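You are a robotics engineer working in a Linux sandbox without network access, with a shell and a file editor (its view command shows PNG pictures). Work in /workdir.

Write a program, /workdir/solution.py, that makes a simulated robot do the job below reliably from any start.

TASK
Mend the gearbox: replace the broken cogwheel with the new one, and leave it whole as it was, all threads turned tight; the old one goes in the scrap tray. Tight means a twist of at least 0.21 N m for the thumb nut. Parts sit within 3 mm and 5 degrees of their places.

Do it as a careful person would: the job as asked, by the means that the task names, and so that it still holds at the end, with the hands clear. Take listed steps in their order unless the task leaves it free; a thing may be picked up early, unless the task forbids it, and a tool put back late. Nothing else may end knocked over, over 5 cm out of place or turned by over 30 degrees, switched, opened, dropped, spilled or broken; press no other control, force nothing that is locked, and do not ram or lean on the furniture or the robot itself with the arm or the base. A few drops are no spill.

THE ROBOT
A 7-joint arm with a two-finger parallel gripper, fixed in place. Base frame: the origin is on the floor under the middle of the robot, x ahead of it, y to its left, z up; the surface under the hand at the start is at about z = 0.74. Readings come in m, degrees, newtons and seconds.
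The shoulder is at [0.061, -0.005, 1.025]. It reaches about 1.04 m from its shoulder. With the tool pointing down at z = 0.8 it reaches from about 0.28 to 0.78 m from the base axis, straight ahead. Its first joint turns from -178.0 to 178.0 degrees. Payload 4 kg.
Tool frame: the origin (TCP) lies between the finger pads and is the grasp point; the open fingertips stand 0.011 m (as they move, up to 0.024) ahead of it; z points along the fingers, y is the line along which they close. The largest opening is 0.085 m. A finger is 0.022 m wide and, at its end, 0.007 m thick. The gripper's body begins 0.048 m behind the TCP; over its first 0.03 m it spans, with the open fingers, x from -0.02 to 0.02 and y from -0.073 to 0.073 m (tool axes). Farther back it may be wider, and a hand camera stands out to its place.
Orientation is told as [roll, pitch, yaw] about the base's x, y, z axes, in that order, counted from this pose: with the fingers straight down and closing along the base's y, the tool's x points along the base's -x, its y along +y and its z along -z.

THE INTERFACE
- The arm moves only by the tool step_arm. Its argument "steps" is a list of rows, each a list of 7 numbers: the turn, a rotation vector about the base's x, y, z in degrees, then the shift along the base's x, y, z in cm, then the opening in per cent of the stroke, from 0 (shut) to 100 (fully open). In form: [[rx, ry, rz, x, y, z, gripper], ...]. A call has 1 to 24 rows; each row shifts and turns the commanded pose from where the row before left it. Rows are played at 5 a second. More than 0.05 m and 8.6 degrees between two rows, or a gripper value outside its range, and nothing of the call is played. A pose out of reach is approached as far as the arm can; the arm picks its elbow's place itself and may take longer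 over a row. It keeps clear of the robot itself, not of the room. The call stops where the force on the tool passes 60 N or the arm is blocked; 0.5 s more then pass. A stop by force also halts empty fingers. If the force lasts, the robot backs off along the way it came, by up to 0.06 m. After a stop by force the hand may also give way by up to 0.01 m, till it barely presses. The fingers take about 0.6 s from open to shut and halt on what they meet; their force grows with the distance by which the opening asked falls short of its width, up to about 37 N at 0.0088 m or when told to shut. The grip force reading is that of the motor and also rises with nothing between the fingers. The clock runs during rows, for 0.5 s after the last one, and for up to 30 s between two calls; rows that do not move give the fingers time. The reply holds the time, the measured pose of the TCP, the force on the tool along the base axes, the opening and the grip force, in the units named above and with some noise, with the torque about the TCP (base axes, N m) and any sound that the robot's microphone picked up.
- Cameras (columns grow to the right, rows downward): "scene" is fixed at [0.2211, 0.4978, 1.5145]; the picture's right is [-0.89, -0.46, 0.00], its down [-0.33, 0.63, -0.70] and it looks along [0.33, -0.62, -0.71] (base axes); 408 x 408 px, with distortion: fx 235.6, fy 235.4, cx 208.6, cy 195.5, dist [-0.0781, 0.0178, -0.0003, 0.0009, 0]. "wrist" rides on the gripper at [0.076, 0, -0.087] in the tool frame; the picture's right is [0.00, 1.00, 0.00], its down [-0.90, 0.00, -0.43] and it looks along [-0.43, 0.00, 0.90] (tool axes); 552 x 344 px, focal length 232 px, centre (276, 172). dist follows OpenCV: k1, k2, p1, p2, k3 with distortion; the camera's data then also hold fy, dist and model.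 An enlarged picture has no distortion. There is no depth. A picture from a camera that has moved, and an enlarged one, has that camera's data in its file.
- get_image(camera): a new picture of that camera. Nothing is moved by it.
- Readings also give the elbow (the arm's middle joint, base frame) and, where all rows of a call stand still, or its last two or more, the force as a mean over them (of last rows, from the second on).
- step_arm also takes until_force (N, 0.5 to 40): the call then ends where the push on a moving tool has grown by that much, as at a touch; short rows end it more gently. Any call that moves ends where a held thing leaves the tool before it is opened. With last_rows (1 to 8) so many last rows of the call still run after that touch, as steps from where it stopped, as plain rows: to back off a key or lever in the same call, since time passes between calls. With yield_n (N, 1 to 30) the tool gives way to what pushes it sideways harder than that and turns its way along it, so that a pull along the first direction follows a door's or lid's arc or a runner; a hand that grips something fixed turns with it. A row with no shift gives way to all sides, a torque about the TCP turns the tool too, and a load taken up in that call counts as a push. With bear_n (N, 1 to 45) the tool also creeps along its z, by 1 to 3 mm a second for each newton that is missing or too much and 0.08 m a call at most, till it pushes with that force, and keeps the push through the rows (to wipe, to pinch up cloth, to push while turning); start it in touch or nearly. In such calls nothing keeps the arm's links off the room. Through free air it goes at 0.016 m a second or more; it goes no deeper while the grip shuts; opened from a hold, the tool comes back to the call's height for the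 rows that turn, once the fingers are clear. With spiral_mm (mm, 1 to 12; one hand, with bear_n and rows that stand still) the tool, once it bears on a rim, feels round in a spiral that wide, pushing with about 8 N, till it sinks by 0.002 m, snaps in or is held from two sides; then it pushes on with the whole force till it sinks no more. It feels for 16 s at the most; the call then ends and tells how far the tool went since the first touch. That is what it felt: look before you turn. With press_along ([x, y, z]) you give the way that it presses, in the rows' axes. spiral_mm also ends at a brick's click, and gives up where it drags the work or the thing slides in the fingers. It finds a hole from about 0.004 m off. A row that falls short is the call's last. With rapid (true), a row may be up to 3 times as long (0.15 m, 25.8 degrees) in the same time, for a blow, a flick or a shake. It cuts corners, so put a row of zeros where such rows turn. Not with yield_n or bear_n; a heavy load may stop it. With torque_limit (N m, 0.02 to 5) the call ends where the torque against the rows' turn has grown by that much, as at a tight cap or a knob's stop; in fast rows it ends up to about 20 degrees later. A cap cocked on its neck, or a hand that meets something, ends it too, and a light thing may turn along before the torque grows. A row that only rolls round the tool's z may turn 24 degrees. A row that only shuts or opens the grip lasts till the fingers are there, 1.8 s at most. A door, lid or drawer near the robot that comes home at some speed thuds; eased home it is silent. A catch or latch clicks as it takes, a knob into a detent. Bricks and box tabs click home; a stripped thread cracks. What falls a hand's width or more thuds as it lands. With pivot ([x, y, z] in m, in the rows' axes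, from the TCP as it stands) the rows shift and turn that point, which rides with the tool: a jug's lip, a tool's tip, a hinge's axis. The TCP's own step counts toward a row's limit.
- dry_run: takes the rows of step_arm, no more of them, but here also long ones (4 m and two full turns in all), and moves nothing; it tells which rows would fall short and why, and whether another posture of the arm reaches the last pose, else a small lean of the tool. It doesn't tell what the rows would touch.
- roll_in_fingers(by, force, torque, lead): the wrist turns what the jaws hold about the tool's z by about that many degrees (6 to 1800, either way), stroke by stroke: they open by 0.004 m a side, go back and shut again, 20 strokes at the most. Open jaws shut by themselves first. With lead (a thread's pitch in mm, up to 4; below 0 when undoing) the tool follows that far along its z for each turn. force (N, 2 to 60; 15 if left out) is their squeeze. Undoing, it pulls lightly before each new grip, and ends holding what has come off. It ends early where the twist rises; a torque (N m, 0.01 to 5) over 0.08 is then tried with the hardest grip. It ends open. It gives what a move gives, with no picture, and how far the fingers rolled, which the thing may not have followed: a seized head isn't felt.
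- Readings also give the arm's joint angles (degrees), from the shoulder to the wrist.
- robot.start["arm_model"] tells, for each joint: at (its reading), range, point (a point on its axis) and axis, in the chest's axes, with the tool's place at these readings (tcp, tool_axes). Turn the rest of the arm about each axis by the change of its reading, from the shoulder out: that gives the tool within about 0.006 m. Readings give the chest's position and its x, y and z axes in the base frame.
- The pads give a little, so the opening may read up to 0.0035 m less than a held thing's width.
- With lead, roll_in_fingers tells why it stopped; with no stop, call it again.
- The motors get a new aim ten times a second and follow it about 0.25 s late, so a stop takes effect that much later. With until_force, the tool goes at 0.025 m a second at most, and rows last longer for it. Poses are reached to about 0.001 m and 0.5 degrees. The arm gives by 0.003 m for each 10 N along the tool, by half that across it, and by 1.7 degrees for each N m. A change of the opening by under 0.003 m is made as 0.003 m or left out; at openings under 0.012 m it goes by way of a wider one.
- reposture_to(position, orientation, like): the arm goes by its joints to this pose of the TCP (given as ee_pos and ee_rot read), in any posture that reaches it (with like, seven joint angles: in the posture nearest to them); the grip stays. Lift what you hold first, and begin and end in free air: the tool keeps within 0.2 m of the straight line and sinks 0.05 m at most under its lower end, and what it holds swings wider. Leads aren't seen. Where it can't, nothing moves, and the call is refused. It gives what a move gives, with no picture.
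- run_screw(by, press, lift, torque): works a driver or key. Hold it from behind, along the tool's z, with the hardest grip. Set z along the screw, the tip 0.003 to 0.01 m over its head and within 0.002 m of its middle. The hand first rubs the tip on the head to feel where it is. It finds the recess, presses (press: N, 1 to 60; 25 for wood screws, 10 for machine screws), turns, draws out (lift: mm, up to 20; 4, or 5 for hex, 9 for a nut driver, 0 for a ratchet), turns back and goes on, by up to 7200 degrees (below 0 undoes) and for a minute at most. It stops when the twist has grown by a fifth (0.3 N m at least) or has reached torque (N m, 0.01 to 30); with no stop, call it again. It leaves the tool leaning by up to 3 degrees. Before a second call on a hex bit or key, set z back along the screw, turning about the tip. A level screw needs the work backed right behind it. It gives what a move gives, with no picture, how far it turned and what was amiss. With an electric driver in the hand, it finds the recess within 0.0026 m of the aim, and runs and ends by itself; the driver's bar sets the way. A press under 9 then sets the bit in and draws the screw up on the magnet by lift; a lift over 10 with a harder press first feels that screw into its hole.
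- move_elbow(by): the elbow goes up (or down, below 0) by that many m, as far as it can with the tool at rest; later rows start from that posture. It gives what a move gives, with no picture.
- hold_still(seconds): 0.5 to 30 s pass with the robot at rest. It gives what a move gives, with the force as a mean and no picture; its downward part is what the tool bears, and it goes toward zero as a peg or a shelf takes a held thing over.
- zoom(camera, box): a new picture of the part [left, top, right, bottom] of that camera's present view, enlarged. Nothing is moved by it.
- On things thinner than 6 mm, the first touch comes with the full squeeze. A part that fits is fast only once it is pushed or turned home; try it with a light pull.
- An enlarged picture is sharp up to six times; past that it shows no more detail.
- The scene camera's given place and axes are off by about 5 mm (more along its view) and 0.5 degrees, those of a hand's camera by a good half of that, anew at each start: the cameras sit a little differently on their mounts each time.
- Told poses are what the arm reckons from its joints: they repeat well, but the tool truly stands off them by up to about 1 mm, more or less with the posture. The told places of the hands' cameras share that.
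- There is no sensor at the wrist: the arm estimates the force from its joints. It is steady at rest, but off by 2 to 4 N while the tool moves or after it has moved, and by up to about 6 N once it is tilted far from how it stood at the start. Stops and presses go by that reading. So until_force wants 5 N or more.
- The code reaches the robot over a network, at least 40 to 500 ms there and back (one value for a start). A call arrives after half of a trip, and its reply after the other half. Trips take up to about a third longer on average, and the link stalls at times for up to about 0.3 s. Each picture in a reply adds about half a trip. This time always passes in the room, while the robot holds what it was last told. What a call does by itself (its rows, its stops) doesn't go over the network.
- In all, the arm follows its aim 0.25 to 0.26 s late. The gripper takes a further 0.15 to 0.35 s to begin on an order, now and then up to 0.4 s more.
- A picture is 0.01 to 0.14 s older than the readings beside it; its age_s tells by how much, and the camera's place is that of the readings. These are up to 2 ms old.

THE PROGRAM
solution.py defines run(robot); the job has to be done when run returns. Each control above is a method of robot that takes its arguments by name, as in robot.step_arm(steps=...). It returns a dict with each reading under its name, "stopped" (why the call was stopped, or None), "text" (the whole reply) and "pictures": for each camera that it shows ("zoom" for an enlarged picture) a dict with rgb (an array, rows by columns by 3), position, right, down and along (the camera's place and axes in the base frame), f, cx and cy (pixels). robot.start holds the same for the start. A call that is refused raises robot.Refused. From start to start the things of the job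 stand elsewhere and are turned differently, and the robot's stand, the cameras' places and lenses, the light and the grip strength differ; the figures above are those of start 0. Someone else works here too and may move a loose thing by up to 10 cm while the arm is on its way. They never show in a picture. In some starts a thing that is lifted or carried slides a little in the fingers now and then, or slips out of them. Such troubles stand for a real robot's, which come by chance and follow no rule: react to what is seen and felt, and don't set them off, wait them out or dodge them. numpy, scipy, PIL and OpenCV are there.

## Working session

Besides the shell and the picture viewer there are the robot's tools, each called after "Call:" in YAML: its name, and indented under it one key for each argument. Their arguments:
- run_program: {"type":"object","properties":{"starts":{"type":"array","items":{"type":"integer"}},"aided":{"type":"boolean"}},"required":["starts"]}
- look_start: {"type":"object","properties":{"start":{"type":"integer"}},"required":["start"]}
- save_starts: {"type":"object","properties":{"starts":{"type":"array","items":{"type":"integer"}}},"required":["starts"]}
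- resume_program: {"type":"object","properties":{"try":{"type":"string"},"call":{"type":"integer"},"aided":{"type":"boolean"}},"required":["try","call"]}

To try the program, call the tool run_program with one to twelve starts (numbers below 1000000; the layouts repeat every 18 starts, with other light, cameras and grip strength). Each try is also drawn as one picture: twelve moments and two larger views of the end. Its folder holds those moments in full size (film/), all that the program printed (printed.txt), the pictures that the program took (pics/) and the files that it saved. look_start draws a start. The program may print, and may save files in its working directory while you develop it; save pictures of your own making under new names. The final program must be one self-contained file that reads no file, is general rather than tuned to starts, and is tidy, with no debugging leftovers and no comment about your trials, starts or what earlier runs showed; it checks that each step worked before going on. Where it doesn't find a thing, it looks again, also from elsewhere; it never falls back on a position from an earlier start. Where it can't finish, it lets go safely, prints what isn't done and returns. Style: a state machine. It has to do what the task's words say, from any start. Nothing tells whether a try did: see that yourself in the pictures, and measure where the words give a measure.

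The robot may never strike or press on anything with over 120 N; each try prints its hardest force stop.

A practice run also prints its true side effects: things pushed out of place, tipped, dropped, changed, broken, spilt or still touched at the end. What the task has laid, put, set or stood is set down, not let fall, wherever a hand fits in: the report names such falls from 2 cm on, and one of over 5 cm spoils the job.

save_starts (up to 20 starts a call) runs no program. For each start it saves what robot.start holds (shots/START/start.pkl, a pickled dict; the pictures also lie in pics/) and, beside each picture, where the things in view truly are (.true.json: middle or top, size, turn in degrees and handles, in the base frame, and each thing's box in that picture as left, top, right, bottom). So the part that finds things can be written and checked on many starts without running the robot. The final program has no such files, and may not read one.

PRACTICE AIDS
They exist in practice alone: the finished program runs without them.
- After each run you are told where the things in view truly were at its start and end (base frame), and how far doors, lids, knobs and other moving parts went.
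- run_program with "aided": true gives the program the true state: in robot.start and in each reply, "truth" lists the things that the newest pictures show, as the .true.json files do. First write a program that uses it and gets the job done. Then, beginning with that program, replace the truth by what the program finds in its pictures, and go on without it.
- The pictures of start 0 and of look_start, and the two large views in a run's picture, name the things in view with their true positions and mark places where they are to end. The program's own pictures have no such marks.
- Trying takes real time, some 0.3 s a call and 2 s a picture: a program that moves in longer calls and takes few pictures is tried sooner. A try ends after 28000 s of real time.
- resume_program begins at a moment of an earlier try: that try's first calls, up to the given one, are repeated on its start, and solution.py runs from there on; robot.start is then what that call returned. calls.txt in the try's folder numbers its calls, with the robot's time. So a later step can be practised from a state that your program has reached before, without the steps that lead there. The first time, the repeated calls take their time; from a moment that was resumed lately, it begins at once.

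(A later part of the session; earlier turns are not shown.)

```bash
cd /workdir; ls; ls src src_v1; wc -l src/* src_v1/*; cat build.py
```

```text
brief.py
build.py
collect.py
dbg.py
debug_tail.py
drops.py
exp1.py
exp_drop.py
held.pkl
held.py
kin.py
lib0.py
lib1.py
log.txt
mont.py
mounts.pkl
pics
rundbg.py
runs
sheet.py
shots
solution.py
src
src_v1
start0
t1.py
t10.py
t11.py
t12.py
t13.py
t14.py
t15.py
t16.py
t2.py
t3.py
t4.py
t5.py
t6.py
t7.py
t8.py
t9.py
util.py
v
vis0.py
src:
a_head.py
b_shapes.py
c_view.py
d_fit.py
e_bench.py
f_hand.py
g_job.py

src_v1:
a_head.py
b_shapes.py
c_view.py
d_fit.py
e_bench.py
f_hand.py
g_job.py
   104 src/a_head.py
    97 src/b_shapes.py
   127 src/c_view.py
   175 src/d_fit.py
    39 src/e_bench.py
   151 src/f_hand.py
   586 src/g_job.py
    60 src_v1/a_head.py
    83 src_v1/b_shapes.py
   115 src_v1/c_view.py
   121 src_v1/d_fit.py
    44 src_v1/e_bench.py
   151 src_v1/f_hand.py
   586 src_v1/g_job.py
  2439 total
import sys,glob
s=''.join(open(f).read() for f in sorted(glob.glob('/workdir/src/[a-z]_*.py')))
if 'final' not in sys.argv:
    s+=open('/workdir/debug_tail.py').read()
    for f in sys.argv[1:]: s+=open(f).read()
open('/workdir/solution.py','w').write(s); compile(s,'solution.py','exec'); print(len(s.split('\n')),'lines')
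```

```bash
cd /workdir; cat src/a_head.py src/b_shapes.py src/c_view.py
```

```text
"""Mends the gearbox: takes it apart, scraps the broken cogwheel, fits the new one and puts it together again."""
from copy import copy
from dataclasses import dataclass, replace
from functools import cached_property

import cv2
import numpy as np
from scipy import ndimage
from scipy.spatial.transform import Rotation

MM = 0.001
TABLE = 0.740
TRAVEL = TABLE + 0.132
UP = np.array([0.0, 0.0, 1.0])
DOWN = np.diag([-1.0, 1.0, -1.0])
CAMERA_IN_TOOL = np.array([0.0763, 0.0, -0.0865])
CAMERA_AXES = np.array([[0.0, 1.0, 0.0], [-0.9028, 0.0, -0.43], [-0.43, 0.0, 0.9028]])
MOUNT_SPREAD = np.array([3.0, 3.0, 4.0, 0.4, 0.4, 0.4])


# Geometry. Angles are in degrees; a tilt is a turn about a level axis.

def turn(vector):
    return Rotation.from_rotvec(vector, degrees=True).as_matrix()


def spin(yaw):
    return turn([0.0, 0.0, yaw])


def tilted(tilt):
    return turn([tilt[0], tilt[1], 0.0])


def tilt_of(up):
    """The tilt that takes the vertical to `up`."""
    axis = np.array([-up[1], up[0] + 1e-12])
    size = np.linalg.norm(axis)
    return axis / size * np.degrees(np.arctan2(size, up[2]))


def angle_between(a, b):
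    """How far two sets of axes are turned against each other."""
    return np.degrees(np.arccos(np.clip((np.sum(a * b, axis=(-2, -1)) - 1) / 2, -1, 1)))


def heading(vector):
    return np.degrees(np.arctan2(vector[1], vector[0]))


def nearest(angle, period, to):
    return angle + period * round((to - angle) / period)


def at_height(point, z):
    return np.array([point[0], point[1], z])


def distance_to_line(points, a, b):
    share = np.clip((points - a) @ (b - a) / max((b - a) @ (b - a), 1e-12), 0, 1)
    return np.linalg.norm(points - a - share[..., None] * (b - a), axis=-1)


def tool_axes(yaw, tilt):
    return tilted(tilt) @ spin(yaw) @ DOWN


def yaw_and_tilt(axes, about_yaw):
    tilt = tilt_of(-axes[:, 2])
    return nearest(heading(-(tilted(tilt).T @ axes)[:, 0]), 360, about_yaw), tilt


def attitude(reading):
    return Rotation.from_euler('xyz', reading['ee_rot'], degrees=True).as_matrix() @ DOWN


def tip_ahead(width):
    """How far the fingertips stand ahead of the TCP at this opening."""
    return np.sqrt(0.05706 ** 2 - (width / 2 - 0.005) ** 2) - 0.032


class Pose:
    """A place and its axes. Of a thing in a picture, `score` is the share of its `count` edge points that were met."""

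    def __init__(self, at, axes=np.eye(3), score=0.0, count=0):
        self.at, self.axes, self.score, self.count = np.array(at, float), axes, score, count

    def __matmul__(self, inner):
        return Pose(self.at + self.axes @ inner.at, self.axes @ inner.axes, inner.score, inner.count)

    @property
    def inverse(self):
        return Pose(-self.at @ self.axes, self.axes.T)

    @property
    def yaw(self):
        return heading(self.axes[:, 0])

    @property
    def slope(self):
        return np.linalg.norm(tilt_of(self.axes[:, 2]))

    def point(self, along, up=0.0, across=0.0):
        return self.at + self.axes @ np.array([along, across, up]) * MM


# Shapes are lists of edge points: x, y, z over the foot, the outward normal of the edge's wall, the side on which
# the edge shows (ALWAYS; NEAR: where its wall faces the camera; FAR: where it faces away), and from where it is seen.
ALWAYS, NEAR, FAR = 0, 1, -1
ANYWHERE, ABOVE, BELOW = 0, 1, -1


def ring(radius, z, side=ALWAYS, seen=ABOVE, at=0.0, count=40):
    angle = np.arange(count) * 2 * np.pi / count
    return np.array([[(at + radius * c) * MM, radius * s * MM, z * MM, c, s, side, seen]
                     for c, s in zip(np.cos(angle), np.sin(angle))])


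def rectangle(length, width, z, side=ALWAYS, corner=6.0):
    rows = []
    for sign in (1, -1):
        rows += [[x * MM, sign * width / 2 * MM, z * MM, 0, sign, side, ABOVE]
                 for x in np.linspace(corner - length / 2, length / 2 - corner, int(length / 6))]
        rows += [[sign * length / 2 * MM, y * MM, z * MM, sign, 0, side, ABOVE]
                 for y in np.linspace(corner - width / 2, width / 2 - corner, int(width / 4))]
    return np.array(rows)


def teeth(count, z):
    pitch = 1.25 * count
    tooth = [(pitch - 1.6, 1.78, 0.05), (pitch + 0.8, 1.15, 0.35)]
    rows = []
    for k in range(count):
        frame = spin(360 * k / count)[:2, :2]
        for radius, half, slope in tooth:
            rows += [[*(frame @ [radius * MM, sign * half * MM]), z * MM,
                      *(frame @ [slope, sign * np.sqrt(1 - slope ** 2)]), ALWAYS, ABOVE] for sign in (1, -1)]
        gap = spin(360 * (k + 0.5) / count)[:2, 0]
        rows.append([*(gap * (pitch - 3.03) * MM), z * MM, *gap, ALWAYS, ABOVE])
    return np.array(rows)


def hub(z):
    return np.vstack([ring(10.65, z), ring(4.5, z, NEAR, count=24), ring(4.9, z, FAR, count=24)])


def drum(radius, bottom, top):
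    return np.vstack([ring(radius, top, FAR), ring(radius, top, NEAR, ANYWHERE),
                      ring(radius, bottom, FAR, BELOW), ring(radius, bottom, NEAR, ANYWHERE)])


def shifted(edges, along, up):
    return edges + [along * MM, 0, up * MM, 0, 0, 0, 0]


@dataclass(frozen=True, eq=False)
class Shape:
    """How a thing looks."""
    edges: np.ndarray
    face: np.ndarray           # points that show its colour
    colour: tuple              # bounds of log(red/green), log(blue/green) and the brightness
    period: float              # the turn after which it looks the same, 0 if it is round
    cell: float                # the grid on which it is looked for
    mark: np.ndarray = None    # a round feature by which it is found when it has fallen
    steepest: float = 0.0      # the slope up to which it is looked for then
    faintest: float = 0.2      # the lowest score of a sighting
    least: float = 0.55        # the lowest score of an exact fit

    @cached_property
    def radius(self):
        return np.linalg.norm(self.edges[:, :2], axis=1).max()

    @cached_property
    def height(self):
        return self.edges[:, 2].max()


YELLOW = (-0.05, 0.45, -2.5, -0.2, 0.1, 1.1)
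PLATE = Shape(np.vstack([rectangle(275.2, 99.8, 18, FAR), rectangle(274.6, 99.2, 0, NEAR)]), rectangle(255, 86, 18),
              (-0.5, -0.05, -0.4, -0.01, 0.08, 0.65), 180, 4 * MM, faintest=0.07, least=0.4)
TRAY = Shape(np.vstack([rectangle(139.5, 124, 29, FAR, 10), rectangle(132, 116.5, 30, FAR, 10),
                        rectangle(135, 119.5, 30, NEAR, 10)]), ring(50, 4),
             YELLOW, 180, 3 * MM, faintest=0.15, least=0.35)
BAR = Shape(np.vstack([rectangle(259.5, 31.9, 10), ring(9.65, 10, at=-52.2),
                       *(ring(5.15, 10, at=at, count=20) for at in (-115, 8.4, 61.2, 115))]), rectangle(240, 24, 10),
            (-0.2, 0.2, -0.25, 0.2, 0.2, 1.1), 360, 2 * MM, ring(9.65, 10, at=-52.2), 45)
NUT_EDGES = np.vstack([drum(13.6, 4, 15), ring(5.1, 15, count=20), ring(8, 0, seen=BELOW),
                       ring(5.1, 0, seen=BELOW, count=20)])
NUT = Shape(NUT_EDGES, ring(9, 10), YELLOW, 0, 1.2 * MM, NUT_EDGES, 180, faintest=0.12)
WHEEL_EDGES = np.vstack([ring(21.5, 14.5, FAR), ring(20.1, 16, NEAR, ANYWHERE), ring(21.5, 0.3, NEAR, ANYWHERE),
                         ring(21.5, 0.3, FAR, BELOW), ring(5.5, 0, seen=BELOW)])
WHEEL = Shape(WHEEL_EDGES, np.vstack([ring(16, 10), ring(6, 10)]), (-0.2, 0.2, -0.2, 0.25, 0.0, 0.48), 0, 1.2 * MM,
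              WHEEL_EDGES, 180, faintest=0.1)
OUTPUT_GEAR = Shape(np.vstack([teeth(28, 9.5), hub(25)]), ring(26, 9.5), (-0.9, 0.05, 0.17, 2.0, 0.05, 1.1),
                    360 / 28, 1.2 * MM, hub(25), 70)
NEW_COG = Shape(np.vstack([teeth(32, 9.5), hub(37)]), ring(31, 9.5), (-0.09, 0.09, -0.1, 0.1, 0.3, 1.1),
                360 / 32, 1.2 * MM, hub(37), 70)
OLD_COG = replace(NEW_COG, colour=(0.07, 0.45, -0.9, -0.12, 0.08, 0.8))
WHOLE_GEARBOX = np.vstack([PLATE.edges, shifted(BAR.edges[np.abs(BAR.edges[:, 0] - 0.02) < 0.06], 0, 56),
                           *(shifted(NUT.edges[NUT.edges[:, 2] > 0.01], along, 66) for along in (-115, 115)),
                           shifted(WHEEL.edges[WHEEL.edges[:, 2] > 0.01], -52.2, 70)])


def doubled(normals):
    """Directions as (cos, sin) of twice their angle, so that an edge counts the same from either side."""
    x, y = normals[..., 0], normals[..., 1]
    return np.stack([x * x - y * y, 2 * x * y], axis=-1)


def edge_field(image, valid):
    """The doubled direction of the edges in a picture, of length 1 where they are strong."""
    gradient = np.stack([cv2.Sobel(image, -1, *order) / 4 for order in ((1, 0), (0, 1))], axis=-1)
    weight = cv2.erode(valid.astype(np.uint8), None) / (np.sum(gradient ** 2, axis=(2, 3)) + 0.003)
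    return (doubled(gradient).sum(axis=2) * weight[..., None]).astype(np.float32)


def match(field, offsets, normals, extent):
    """For each place in an edge field, how well edges at these offsets from it agree with the field."""
    stencil = np.zeros((2 * extent + 1, 2 * extent + 1, 2), np.float32)
    column, row = np.clip(np.rint(offsets).astype(int) + extent, 0, 2 * extent).T
    np.add.at(stencil, (row, column), doubled(normals))
    return cv2.matchTemplate(field, stencil, cv2.TM_CCORR)


class View:
    """A picture of the hand's camera. `mount` corrects the camera's seat: mm and degrees in tool axes."""

    def __init__(self, picture, reading, mount):
        self.rgb = np.asarray(picture['rgb'], np.float32) / 255
        self.smooth = cv2.GaussianBlur(self.rgb, (0, 0), 0.8)
        self.f, self.centre = picture['f'], np.array([picture['cx'], picture['cy']]) - 0.5
        self.told = np.array(picture['position']), np.array([picture[k] for k in ('right', 'down', 'along')])
        self.tool = Pose(self.told[0] - attitude(reading) @ CAMERA_IN_TOOL, attitude(reading))
        self.seat(mount)
        self.clear = self.beside_fingers(reading['width'])

    def seat(self, mount):
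        self.eye = self.told[0] + self.tool.axes @ mount[:3] * MM
        self.axes = self.told[1] @ turn(self.tool.axes @ mount[3:]).T

    def within(self, pose):
        """The same picture, reckoned in the frame of `pose`."""
        other = copy(self)
        other.eye, other.axes = (self.eye - pose.at) @ pose.axes, self.axes @ pose.axes
        return other

    def project(self, points):
        q = (points - self.eye) @ self.axes.T
        return self.centre + self.f * q[..., :2] / np.maximum(q[..., 2:], 0.01)

    def beside_fingers(self, width):
        half, tip = width / 2, tip_ahead(width) + 0.0015
        sections = [(0.012, half, half + 0.009, tip), (0.012, half, half + 0.011, tip - 0.02),
                    (0.013, half, half + 0.022, tip - 0.038), (0.021, 0.012, 0.07, -0.052)]
        blocks = [[[x, sign * y, z] for dx, y0, y1, z in pair for x in (dx, -dx) for y in (y0, y1)]
                  for sign in (1, -1) for pair in zip(sections, sections[1:])]
        mask = np.ones(self.rgb.shape[:2], np.uint8)
        for corners in blocks + [[[x, y, -0.048] for x in (-0.03, 0.025) for y in (-0.04, 0.04)]]:
            pixels = self.project(self.tool.at + corners @ self.tool.axes.T)
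            cv2.fillConvexPoly(mask, cv2.convexHull(pixels.astype(np.int32)), 0)
        mask[:2] = mask[-2:] = mask[:, :2] = mask[:, -2:] = 0
        return mask

    @cached_property
    def field(self):
        return cv2.GaussianBlur(edge_field(self.rgb, self.clear), (0, 0), 0.9)

    @staticmethod
    def read(image, pixels, how=cv2.INTER_LINEAR):
        grid = np.asarray(pixels, np.float32)
        if grid.ndim == 2:
            return cv2.remap(image, grid[None], None, how)[0]
        return cv2.remap(image, grid, None, how)

    def sees(self, pixels):
        return self.read(self.clear, pixels, cv2.INTER_NEAREST) > 0

    def pixel_size(self, points):
        return np.maximum((points - self.eye) @ self.axes[2], 0.05) / self.f

    def plan(self, xs, ys, z):
        """The picture laid flat on the level z, rows along y and columns along x, and where it is valid."""
        points = np.dstack([*np.meshgrid(xs, ys), np.full((len(ys), len(xs)), z)])
        blur = 0.5 * (xs[1] - xs[0]) / self.pixel_size(points[len(ys) // 2, len(xs) // 2])
        pixels = self.project(points)
        return self.read(cv2.GaussianBlur(self.rgb, (0, 0), float(np.clip(blur, 0.4, 6))), pixels), self.sees(pixels)

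    def showing(self, edges, pose):
        """The edges' points and normals at a pose (or at a stack of turns), and which of them the camera can see."""
        axes = np.swapaxes(pose.axes, -1, -2)
        points, normals = pose.at + edges[:, :3] @ axes, edges[:, 3:5] @ axes[..., :2, :]
        facing = np.sum((self.eye - points) * normals, axis=-1) > 0
        open_to = np.sum((self.eye - points) * axes[..., 2:, :], axis=-1) * edges[:, 6] >= 0
        return points, normals, open_to & ((edges[:, 5] == ALWAYS) | (facing == (edges[:, 5] == NEAR)))

    def outline(self, edges, pose):
        """The edges in the picture: their pixels, their normals, and which of them show."""
        points, normals, shown = self.showing(edges, pose)
        pixels = self.project(points)
        along = self.project(points + np.cross(pose.axes[..., None, :, 2], normals) * 0.2 * MM) - pixels
        return pixels, along[..., ::-1] * [1, -1] / (np.linalg.norm(along, axis=-1, keepdims=True) + 1e-9), shown

    def trace(self, edges, pose, reach):
        """Looks across each edge for the strongest step in colour within `reach`."""
        pixels, across, shown = self.outline(edges, pose)
        index = np.flatnonzero(shown & self.sees(pixels))
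        if len(index) < 8:
            return None
        pixels, across = pixels[index], across[index]
        size = self.pixel_size(pose.at + edges[index, :3] @ pose.axes.T)
        span = np.maximum(reach / size, 1.5)
        offsets = np.linspace(-1, 1, 25) * span[:, None]
        line = pixels[:, None] + offsets[..., None] * across[:, None]

        def step(direction):
            ahead, behind = (self.read(self.smooth, line + s * direction[:, None]) for s in (1, -1))
            return np.linalg.norm(ahead - behind, axis=2)

        strength = np.maximum(step(across) - 0.7 * step(across[:, ::-1] * [1, -1]), 0) * self.sees(line)
        peak = np.zeros_like(strength)
        peak[:, 1:-1] = strength[:, 1:-1] * ((strength[:, 1:-1] >= strength[:, 2:])
                                             & (strength[:, 1:-1] > strength[:, :-2]))
        best = np.clip(np.argmax(np.sqrt(peak) * np.exp(-np.linspace(-1, 1, 25) ** 2), axis=1), 1, 23)
        rows = np.arange(len(best))
        a, b, c = (strength[rows, best + k] for k in (-1, 0, 1))
        offset = offsets[rows, best] + np.clip(0.5 * (a - c) / np.minimum(a - 2 * b + c, -1e-6), -1, 1) * span / 12
        weight = np.clip((peak[rows, best] - 0.012) / 0.04, 0, 1)
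        return index, pixels + offset[:, None] * across, across, weight, size
```

```bash
cd /workdir; cat src/d_fit.py src/e_bench.py
```

```text
def fit(views, edges, pose, freedom, mount=None, reaches=(2.0, 1.2, 0.8, 0.6)):
    """Draws a shape's edges onto those in the pictures.

    `freedom` gives how far the pose may be off along its axes (mm) and about them (degrees), 0 for fixed.
    With `mount`, the camera's seat is solved for as well, and is changed in place.
    """
    spread = np.r_[freedom, MOUNT_SPREAD * (mount is not None)]
    free = np.flatnonzero(spread)
    x = np.r_[np.zeros(6), np.zeros(6) if mount is None else mount]

    def posed(x):
        if mount is not None:
            for view in views:
                view.seat(x[6:])
        return pose @ Pose(x[:3] * MM, turn(x[3:6]))

    def misses(x):
        now = posed(x)
        points = now.at + edges[:, :3] @ now.axes.T
        return np.concatenate([np.sum((view.project(points[index]) - found) * across, axis=1) * size / MM
                               for view, (index, found, across, _, size) in traces])

    for reach in reaches:
        now = posed(x)
        traces = [(view, view.trace(edges, now, reach * MM)) for view in views]
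        traces = [pair for pair in traces if pair[1] is not None]
        if not traces:
            return Pose(pose.at, pose.axes)
        weight = np.concatenate([t[3] for _, t in traces])
        grain = np.maximum(np.concatenate([t[4] for _, t in traces]) / MM * 0.5, 0.3)
        for _ in range(3):
            miss = misses(x)
            slope = np.stack([(misses(x + 0.01 * np.eye(12)[k]) - miss) / 0.01 for k in free], axis=1)
            w = weight / (1 + (miss / np.maximum(grain, reach / 3)) ** 2) ** 2 / (2 * grain) ** 2
            x[free] -= np.linalg.solve(slope.T @ (slope * w[:, None]) + np.diag(spread[free] ** -2.0),
                                       slope.T @ (miss * w) + x[free] / spread[free] ** 2)
    result = posed(x)
    result.count = max(len(weight), 0.15 * len(edges))
    result.score = float(np.sum(weight * (np.abs(misses(x)) < 1.4 * grain)) / result.count)
    if mount is not None:
        mount[:] = x[6:]
    return result


def candidates(view, edges, near, radius, yaws, cell, count=1):
    """The poses within `radius` of `near`, on its level, at which most edges lie on edges of the picture."""
    view = view.within(near)
    extent = int(np.linalg.norm(edges[:, :2], axis=1).max() / cell) + 2
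    half = int(radius / cell) + 1
    steps = np.arange(-half - extent, half + extent + 1) * cell
    total = np.zeros((len(yaws), 2 * half + 1, 2 * half + 1), np.float32)
    for z in np.unique(edges[:, 2]):
        field = edge_field(*view.plan(steps, steps, z))
        for k, yaw in enumerate(yaws):
            points, normals, shown = view.showing(edges[edges[:, 2] == z], Pose(np.zeros(3), spin(yaw)))
            total[k] += match(field, points[shown, :2] / cell, normals[shown, :2], extent)
    best, which = total.max(axis=0), total.argmax(axis=0)
    poses = []
    for _ in range(count):
        row, column = np.unravel_index(np.argmax(best), best.shape)
        poses.append(near @ Pose(np.array([column - half, row - half, 0]) * cell, spin(yaws[which[row, column]]),
                                 best[row, column] / len(edges)))
        cv2.circle(best, (int(column), int(row)), max(3, int(0.01 / cell)), -1e9, -1)
    return poses


def tints(colours, white):
    relative = np.log((colours + 0.02) / (white + 0.02))
    return relative[..., 0] - relative[..., 1], relative[..., 2] - relative[..., 1], colours.mean(axis=-1)


def has_colour(colours, shape, white):
    values = np.stack(tints(colours, white), axis=-1)
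    return np.all((values >= shape.colour[::2]) & (values <= shape.colour[1::2]), axis=-1)


def colour_share(view, shape, pose, white):
    """The share of the shape's face that shows its colour."""
    pixels = view.project(pose.at + shape.face[:, :3] @ pose.axes.T)
    pixels = pixels[view.sees(pixels)]
    if len(pixels) < 0.2 * len(shape.face):
        return 0.0
    return float(np.mean(has_colour(view.read(view.smooth, pixels), shape, white)))


def yaws_to_try(shape, cell, turned=180):
    pace = np.degrees(1.5 * cell / shape.radius)
    if 2 * turned >= shape.period:
        return np.linspace(0, shape.period, int(shape.period / pace) + 1, endpoint=False)
    return np.arange(-int(turned / pace), int(turned / pace) + 1) * pace


def sightings(views, shape, white):
    """Places on the table where a thing of this shape and colour may stand, the likeliest first."""
    found = []
    for view in views:
        below = Pose([max(view.tool.at[0], 0.6), view.tool.at[1], TABLE])
        for pose in candidates(view, shape.edges, below, 0.26, yaws_to_try(shape, shape.cell), shape.cell, 8):
            pose.score *= colour_share(view, shape, pose, white)
            found.append(pose)
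    kept = []
    for pose in sorted(found, key=lambda pose: -pose.score):
        if pose.score > shape.faintest and all(np.linalg.norm(pose.at - k.at) > shape.radius / 2 for k in kept):
            kept.append(pose)
    return kept


def locate(view, shape, near, radius, white, turned=6.5, loose=0.0):
    """The exact pose of a thing within `radius` of `near`, or None. With `loose` its height and tilt are free."""
    cell = shape.cell * (0.5 if radius < 0.02 else 1.0)
    reaches = [max(k * cell / MM, 0.6) for k in (1.5, 1.0, 0.6, 0.4)]
    freedom = [5, 5, loose, loose, loose, 3 * (shape.period > 0)]
    poses = [fit([view], shape.edges, guess, freedom, reaches=reaches)
             for guess in [near] + candidates(view, shape.edges, near, radius, yaws_to_try(shape, cell, turned), cell, 3)
             if colour_share(view, shape, guess, white) > 0.4]
    best = max(poses, key=lambda pose: pose.score, default=None)
    return best if best and best.score > shape.least else None


def stances(pace, steepest):
    """Turns that tip a thing in all directions, about `pace` apart, by up to `steepest`."""
    turns = []
    for slope in np.linspace(0, steepest, int(steepest / pace) + 1):
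        count = max(1, round(360 * np.sin(np.radians(slope)) / pace))
        turns += [slope * spin(360 * k / count)[:, 0] for k in range(count)]
    return turn(turns)


def mark_places(views, shape, near, radius, white, count):
    """The points in space round `near` where all views agree that they show the shape's mark."""
    mark = shape.mark - np.r_[shape.mark[:, :3].mean(axis=0), 0, 0, 0, 0]
    steps = np.arange(-radius, radius, 2 * MM)
    grid = np.stack(np.meshgrid(near[0] + steps, near[1] + steps, TABLE + np.arange(4, 125, 2) * MM), axis=-1)
    votes = np.zeros(grid.shape[:3])
    for view in views:
        likeness = np.zeros(view.clear.shape, np.float32)
        for height in (0.005, 0.04, 0.075):
            middle = at_height(near, TABLE + height)
            pixels, normals, shown = view.outline(mark, Pose(middle, stances(22, shape.steepest)))
            offsets = pixels - view.project(middle)
            extent = int(np.abs(offsets).max()) + 1
            field = np.pad(view.field, ((extent, extent), (extent, extent), (0, 0)))
            for k in range(len(shown)):
                likeness = np.maximum(likeness, match(field, offsets[k, shown[k]], normals[k, shown[k]], extent))
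        coloured = cv2.GaussianBlur(has_colour(view.smooth, shape, white).astype(np.float32), (0, 0), 6)
        likeness *= np.minimum(2 * coloured, 1)
        votes += view.read(likeness, view.project(grid).reshape(len(steps), -1, 2)).reshape(votes.shape)
    for _ in range(count):
        place = grid[np.unravel_index(np.argmax(votes), votes.shape)]
        votes[np.linalg.norm(grid - place, axis=-1) < 0.014] = 0
        yield place


def fallen(views, shape, near, radius, white):
    """Poses, however it lies, that a thing round `near` may have; the likeliest first."""
    middle = shape.mark[:, :3].mean(axis=0)
    edges = (shape.edges - np.r_[middle, 0, 0, 0, 0])[::1 + (shape.period == 360)]
    tips = stances(5 if 0 < shape.period < 360 else 9, shape.steepest)
    turns = np.concatenate([tips @ spin(yaw) for yaw in yaws_to_try(shape, 1.2 * shape.cell)])
    found = []
    for place in mark_places(views, shape, near, radius, white, 6):
        support = np.zeros(len(turns))
        for view in views:
            pixels, normals, shown = view.outline(edges, Pose(place, turns))
            support += np.sum(np.sum(view.read(view.field, pixels) * doubled(normals), axis=2) * shown, axis=1)
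        for _ in range(3):
            axes = turns[np.argmax(support)]
            support[turns[:, :, 2] @ axes[:, 2] > 0.97] = -np.inf
            pose = fit(views, shape.edges, Pose(place - axes @ middle, axes),
                       [5, 5, 5, 15, 15, 3 * (shape.period > 0)], reaches=(2.5, 2.0, 1.5, 1.0, 0.8))
            if pose.score > 0.45 and np.median([colour_share(view, shape, pose, white) for view in views]) > 0.4:
                found.append(pose)
    return sorted(found, key=lambda pose: (0.4 - pose.score) * pose.count)


class Bench:
    """A map of the bare table top, drawn from pictures taken from above."""
    CELL = 4 * MM
    xs, ys = np.arange(0.3, 0.95, CELL), np.arange(-0.55, 0.7, CELL)

    def __init__(self, views):
        x, y = np.meshgrid(self.xs, self.ys)
        self.points = np.dstack([x, y])
        plans = [view.plan(self.xs, self.ys, TABLE) for view in views]
        ahead = (x > 0.48) & (x < 0.75) & (np.abs(y - 0.1) < 0.35)
        self.white = np.median(np.vstack([image[valid & ahead] for image, valid in plans]), axis=0)
        self.bare = np.zeros(x.shape, bool)
        slant = np.full(x.shape, np.inf)
        for view, (image, valid) in zip(views, plans):
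            red, blue, bright = tints(cv2.GaussianBlur(image, (0, 0), 0.7), self.white)
            step = np.hypot(*np.gradient(np.log(bright + 0.05)))
            plain = valid & (np.abs(red) < 0.06) & (np.abs(blue) < 0.07) & (bright > 0.25) & (step < 0.035)
            labels, _ = ndimage.label(ndimage.binary_opening(plain, iterations=2))
            sizes = np.bincount(labels.ravel())
            sizes[0] = 0
            inside = ndimage.binary_erosion(valid, iterations=4)
            here = np.where(inside, np.hypot(x - view.eye[0], y - view.eye[1] + 0.05), np.inf)
            self.bare = np.where(here < slant, (sizes * self.CELL ** 2 > 0.015)[labels], self.bare)
            slant = np.minimum(slant, here)
        holes, _ = ndimage.label(~self.bare)
        self.bare |= (np.bincount(holes.ravel()) < 6)[holes]

    def room(self, things):
        """The distance from each point to the nearest obstacle: the map's, or one of `things` (a, b, radius)."""
        room = ndimage.distance_transform_edt(np.pad(self.bare, 1))[1:-1, 1:-1] * self.CELL
        for a, b, radius in things:
            room = np.minimum(room, distance_to_line(self.points, a[:2], b[:2]) - radius)
        return room

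    def value(self, field, points):
        index = [(points[..., 1] - self.ys[0]) / self.CELL, (points[..., 0] - self.xs[0]) / self.CELL]
        return ndimage.map_coordinates(field, index, order=1)
```

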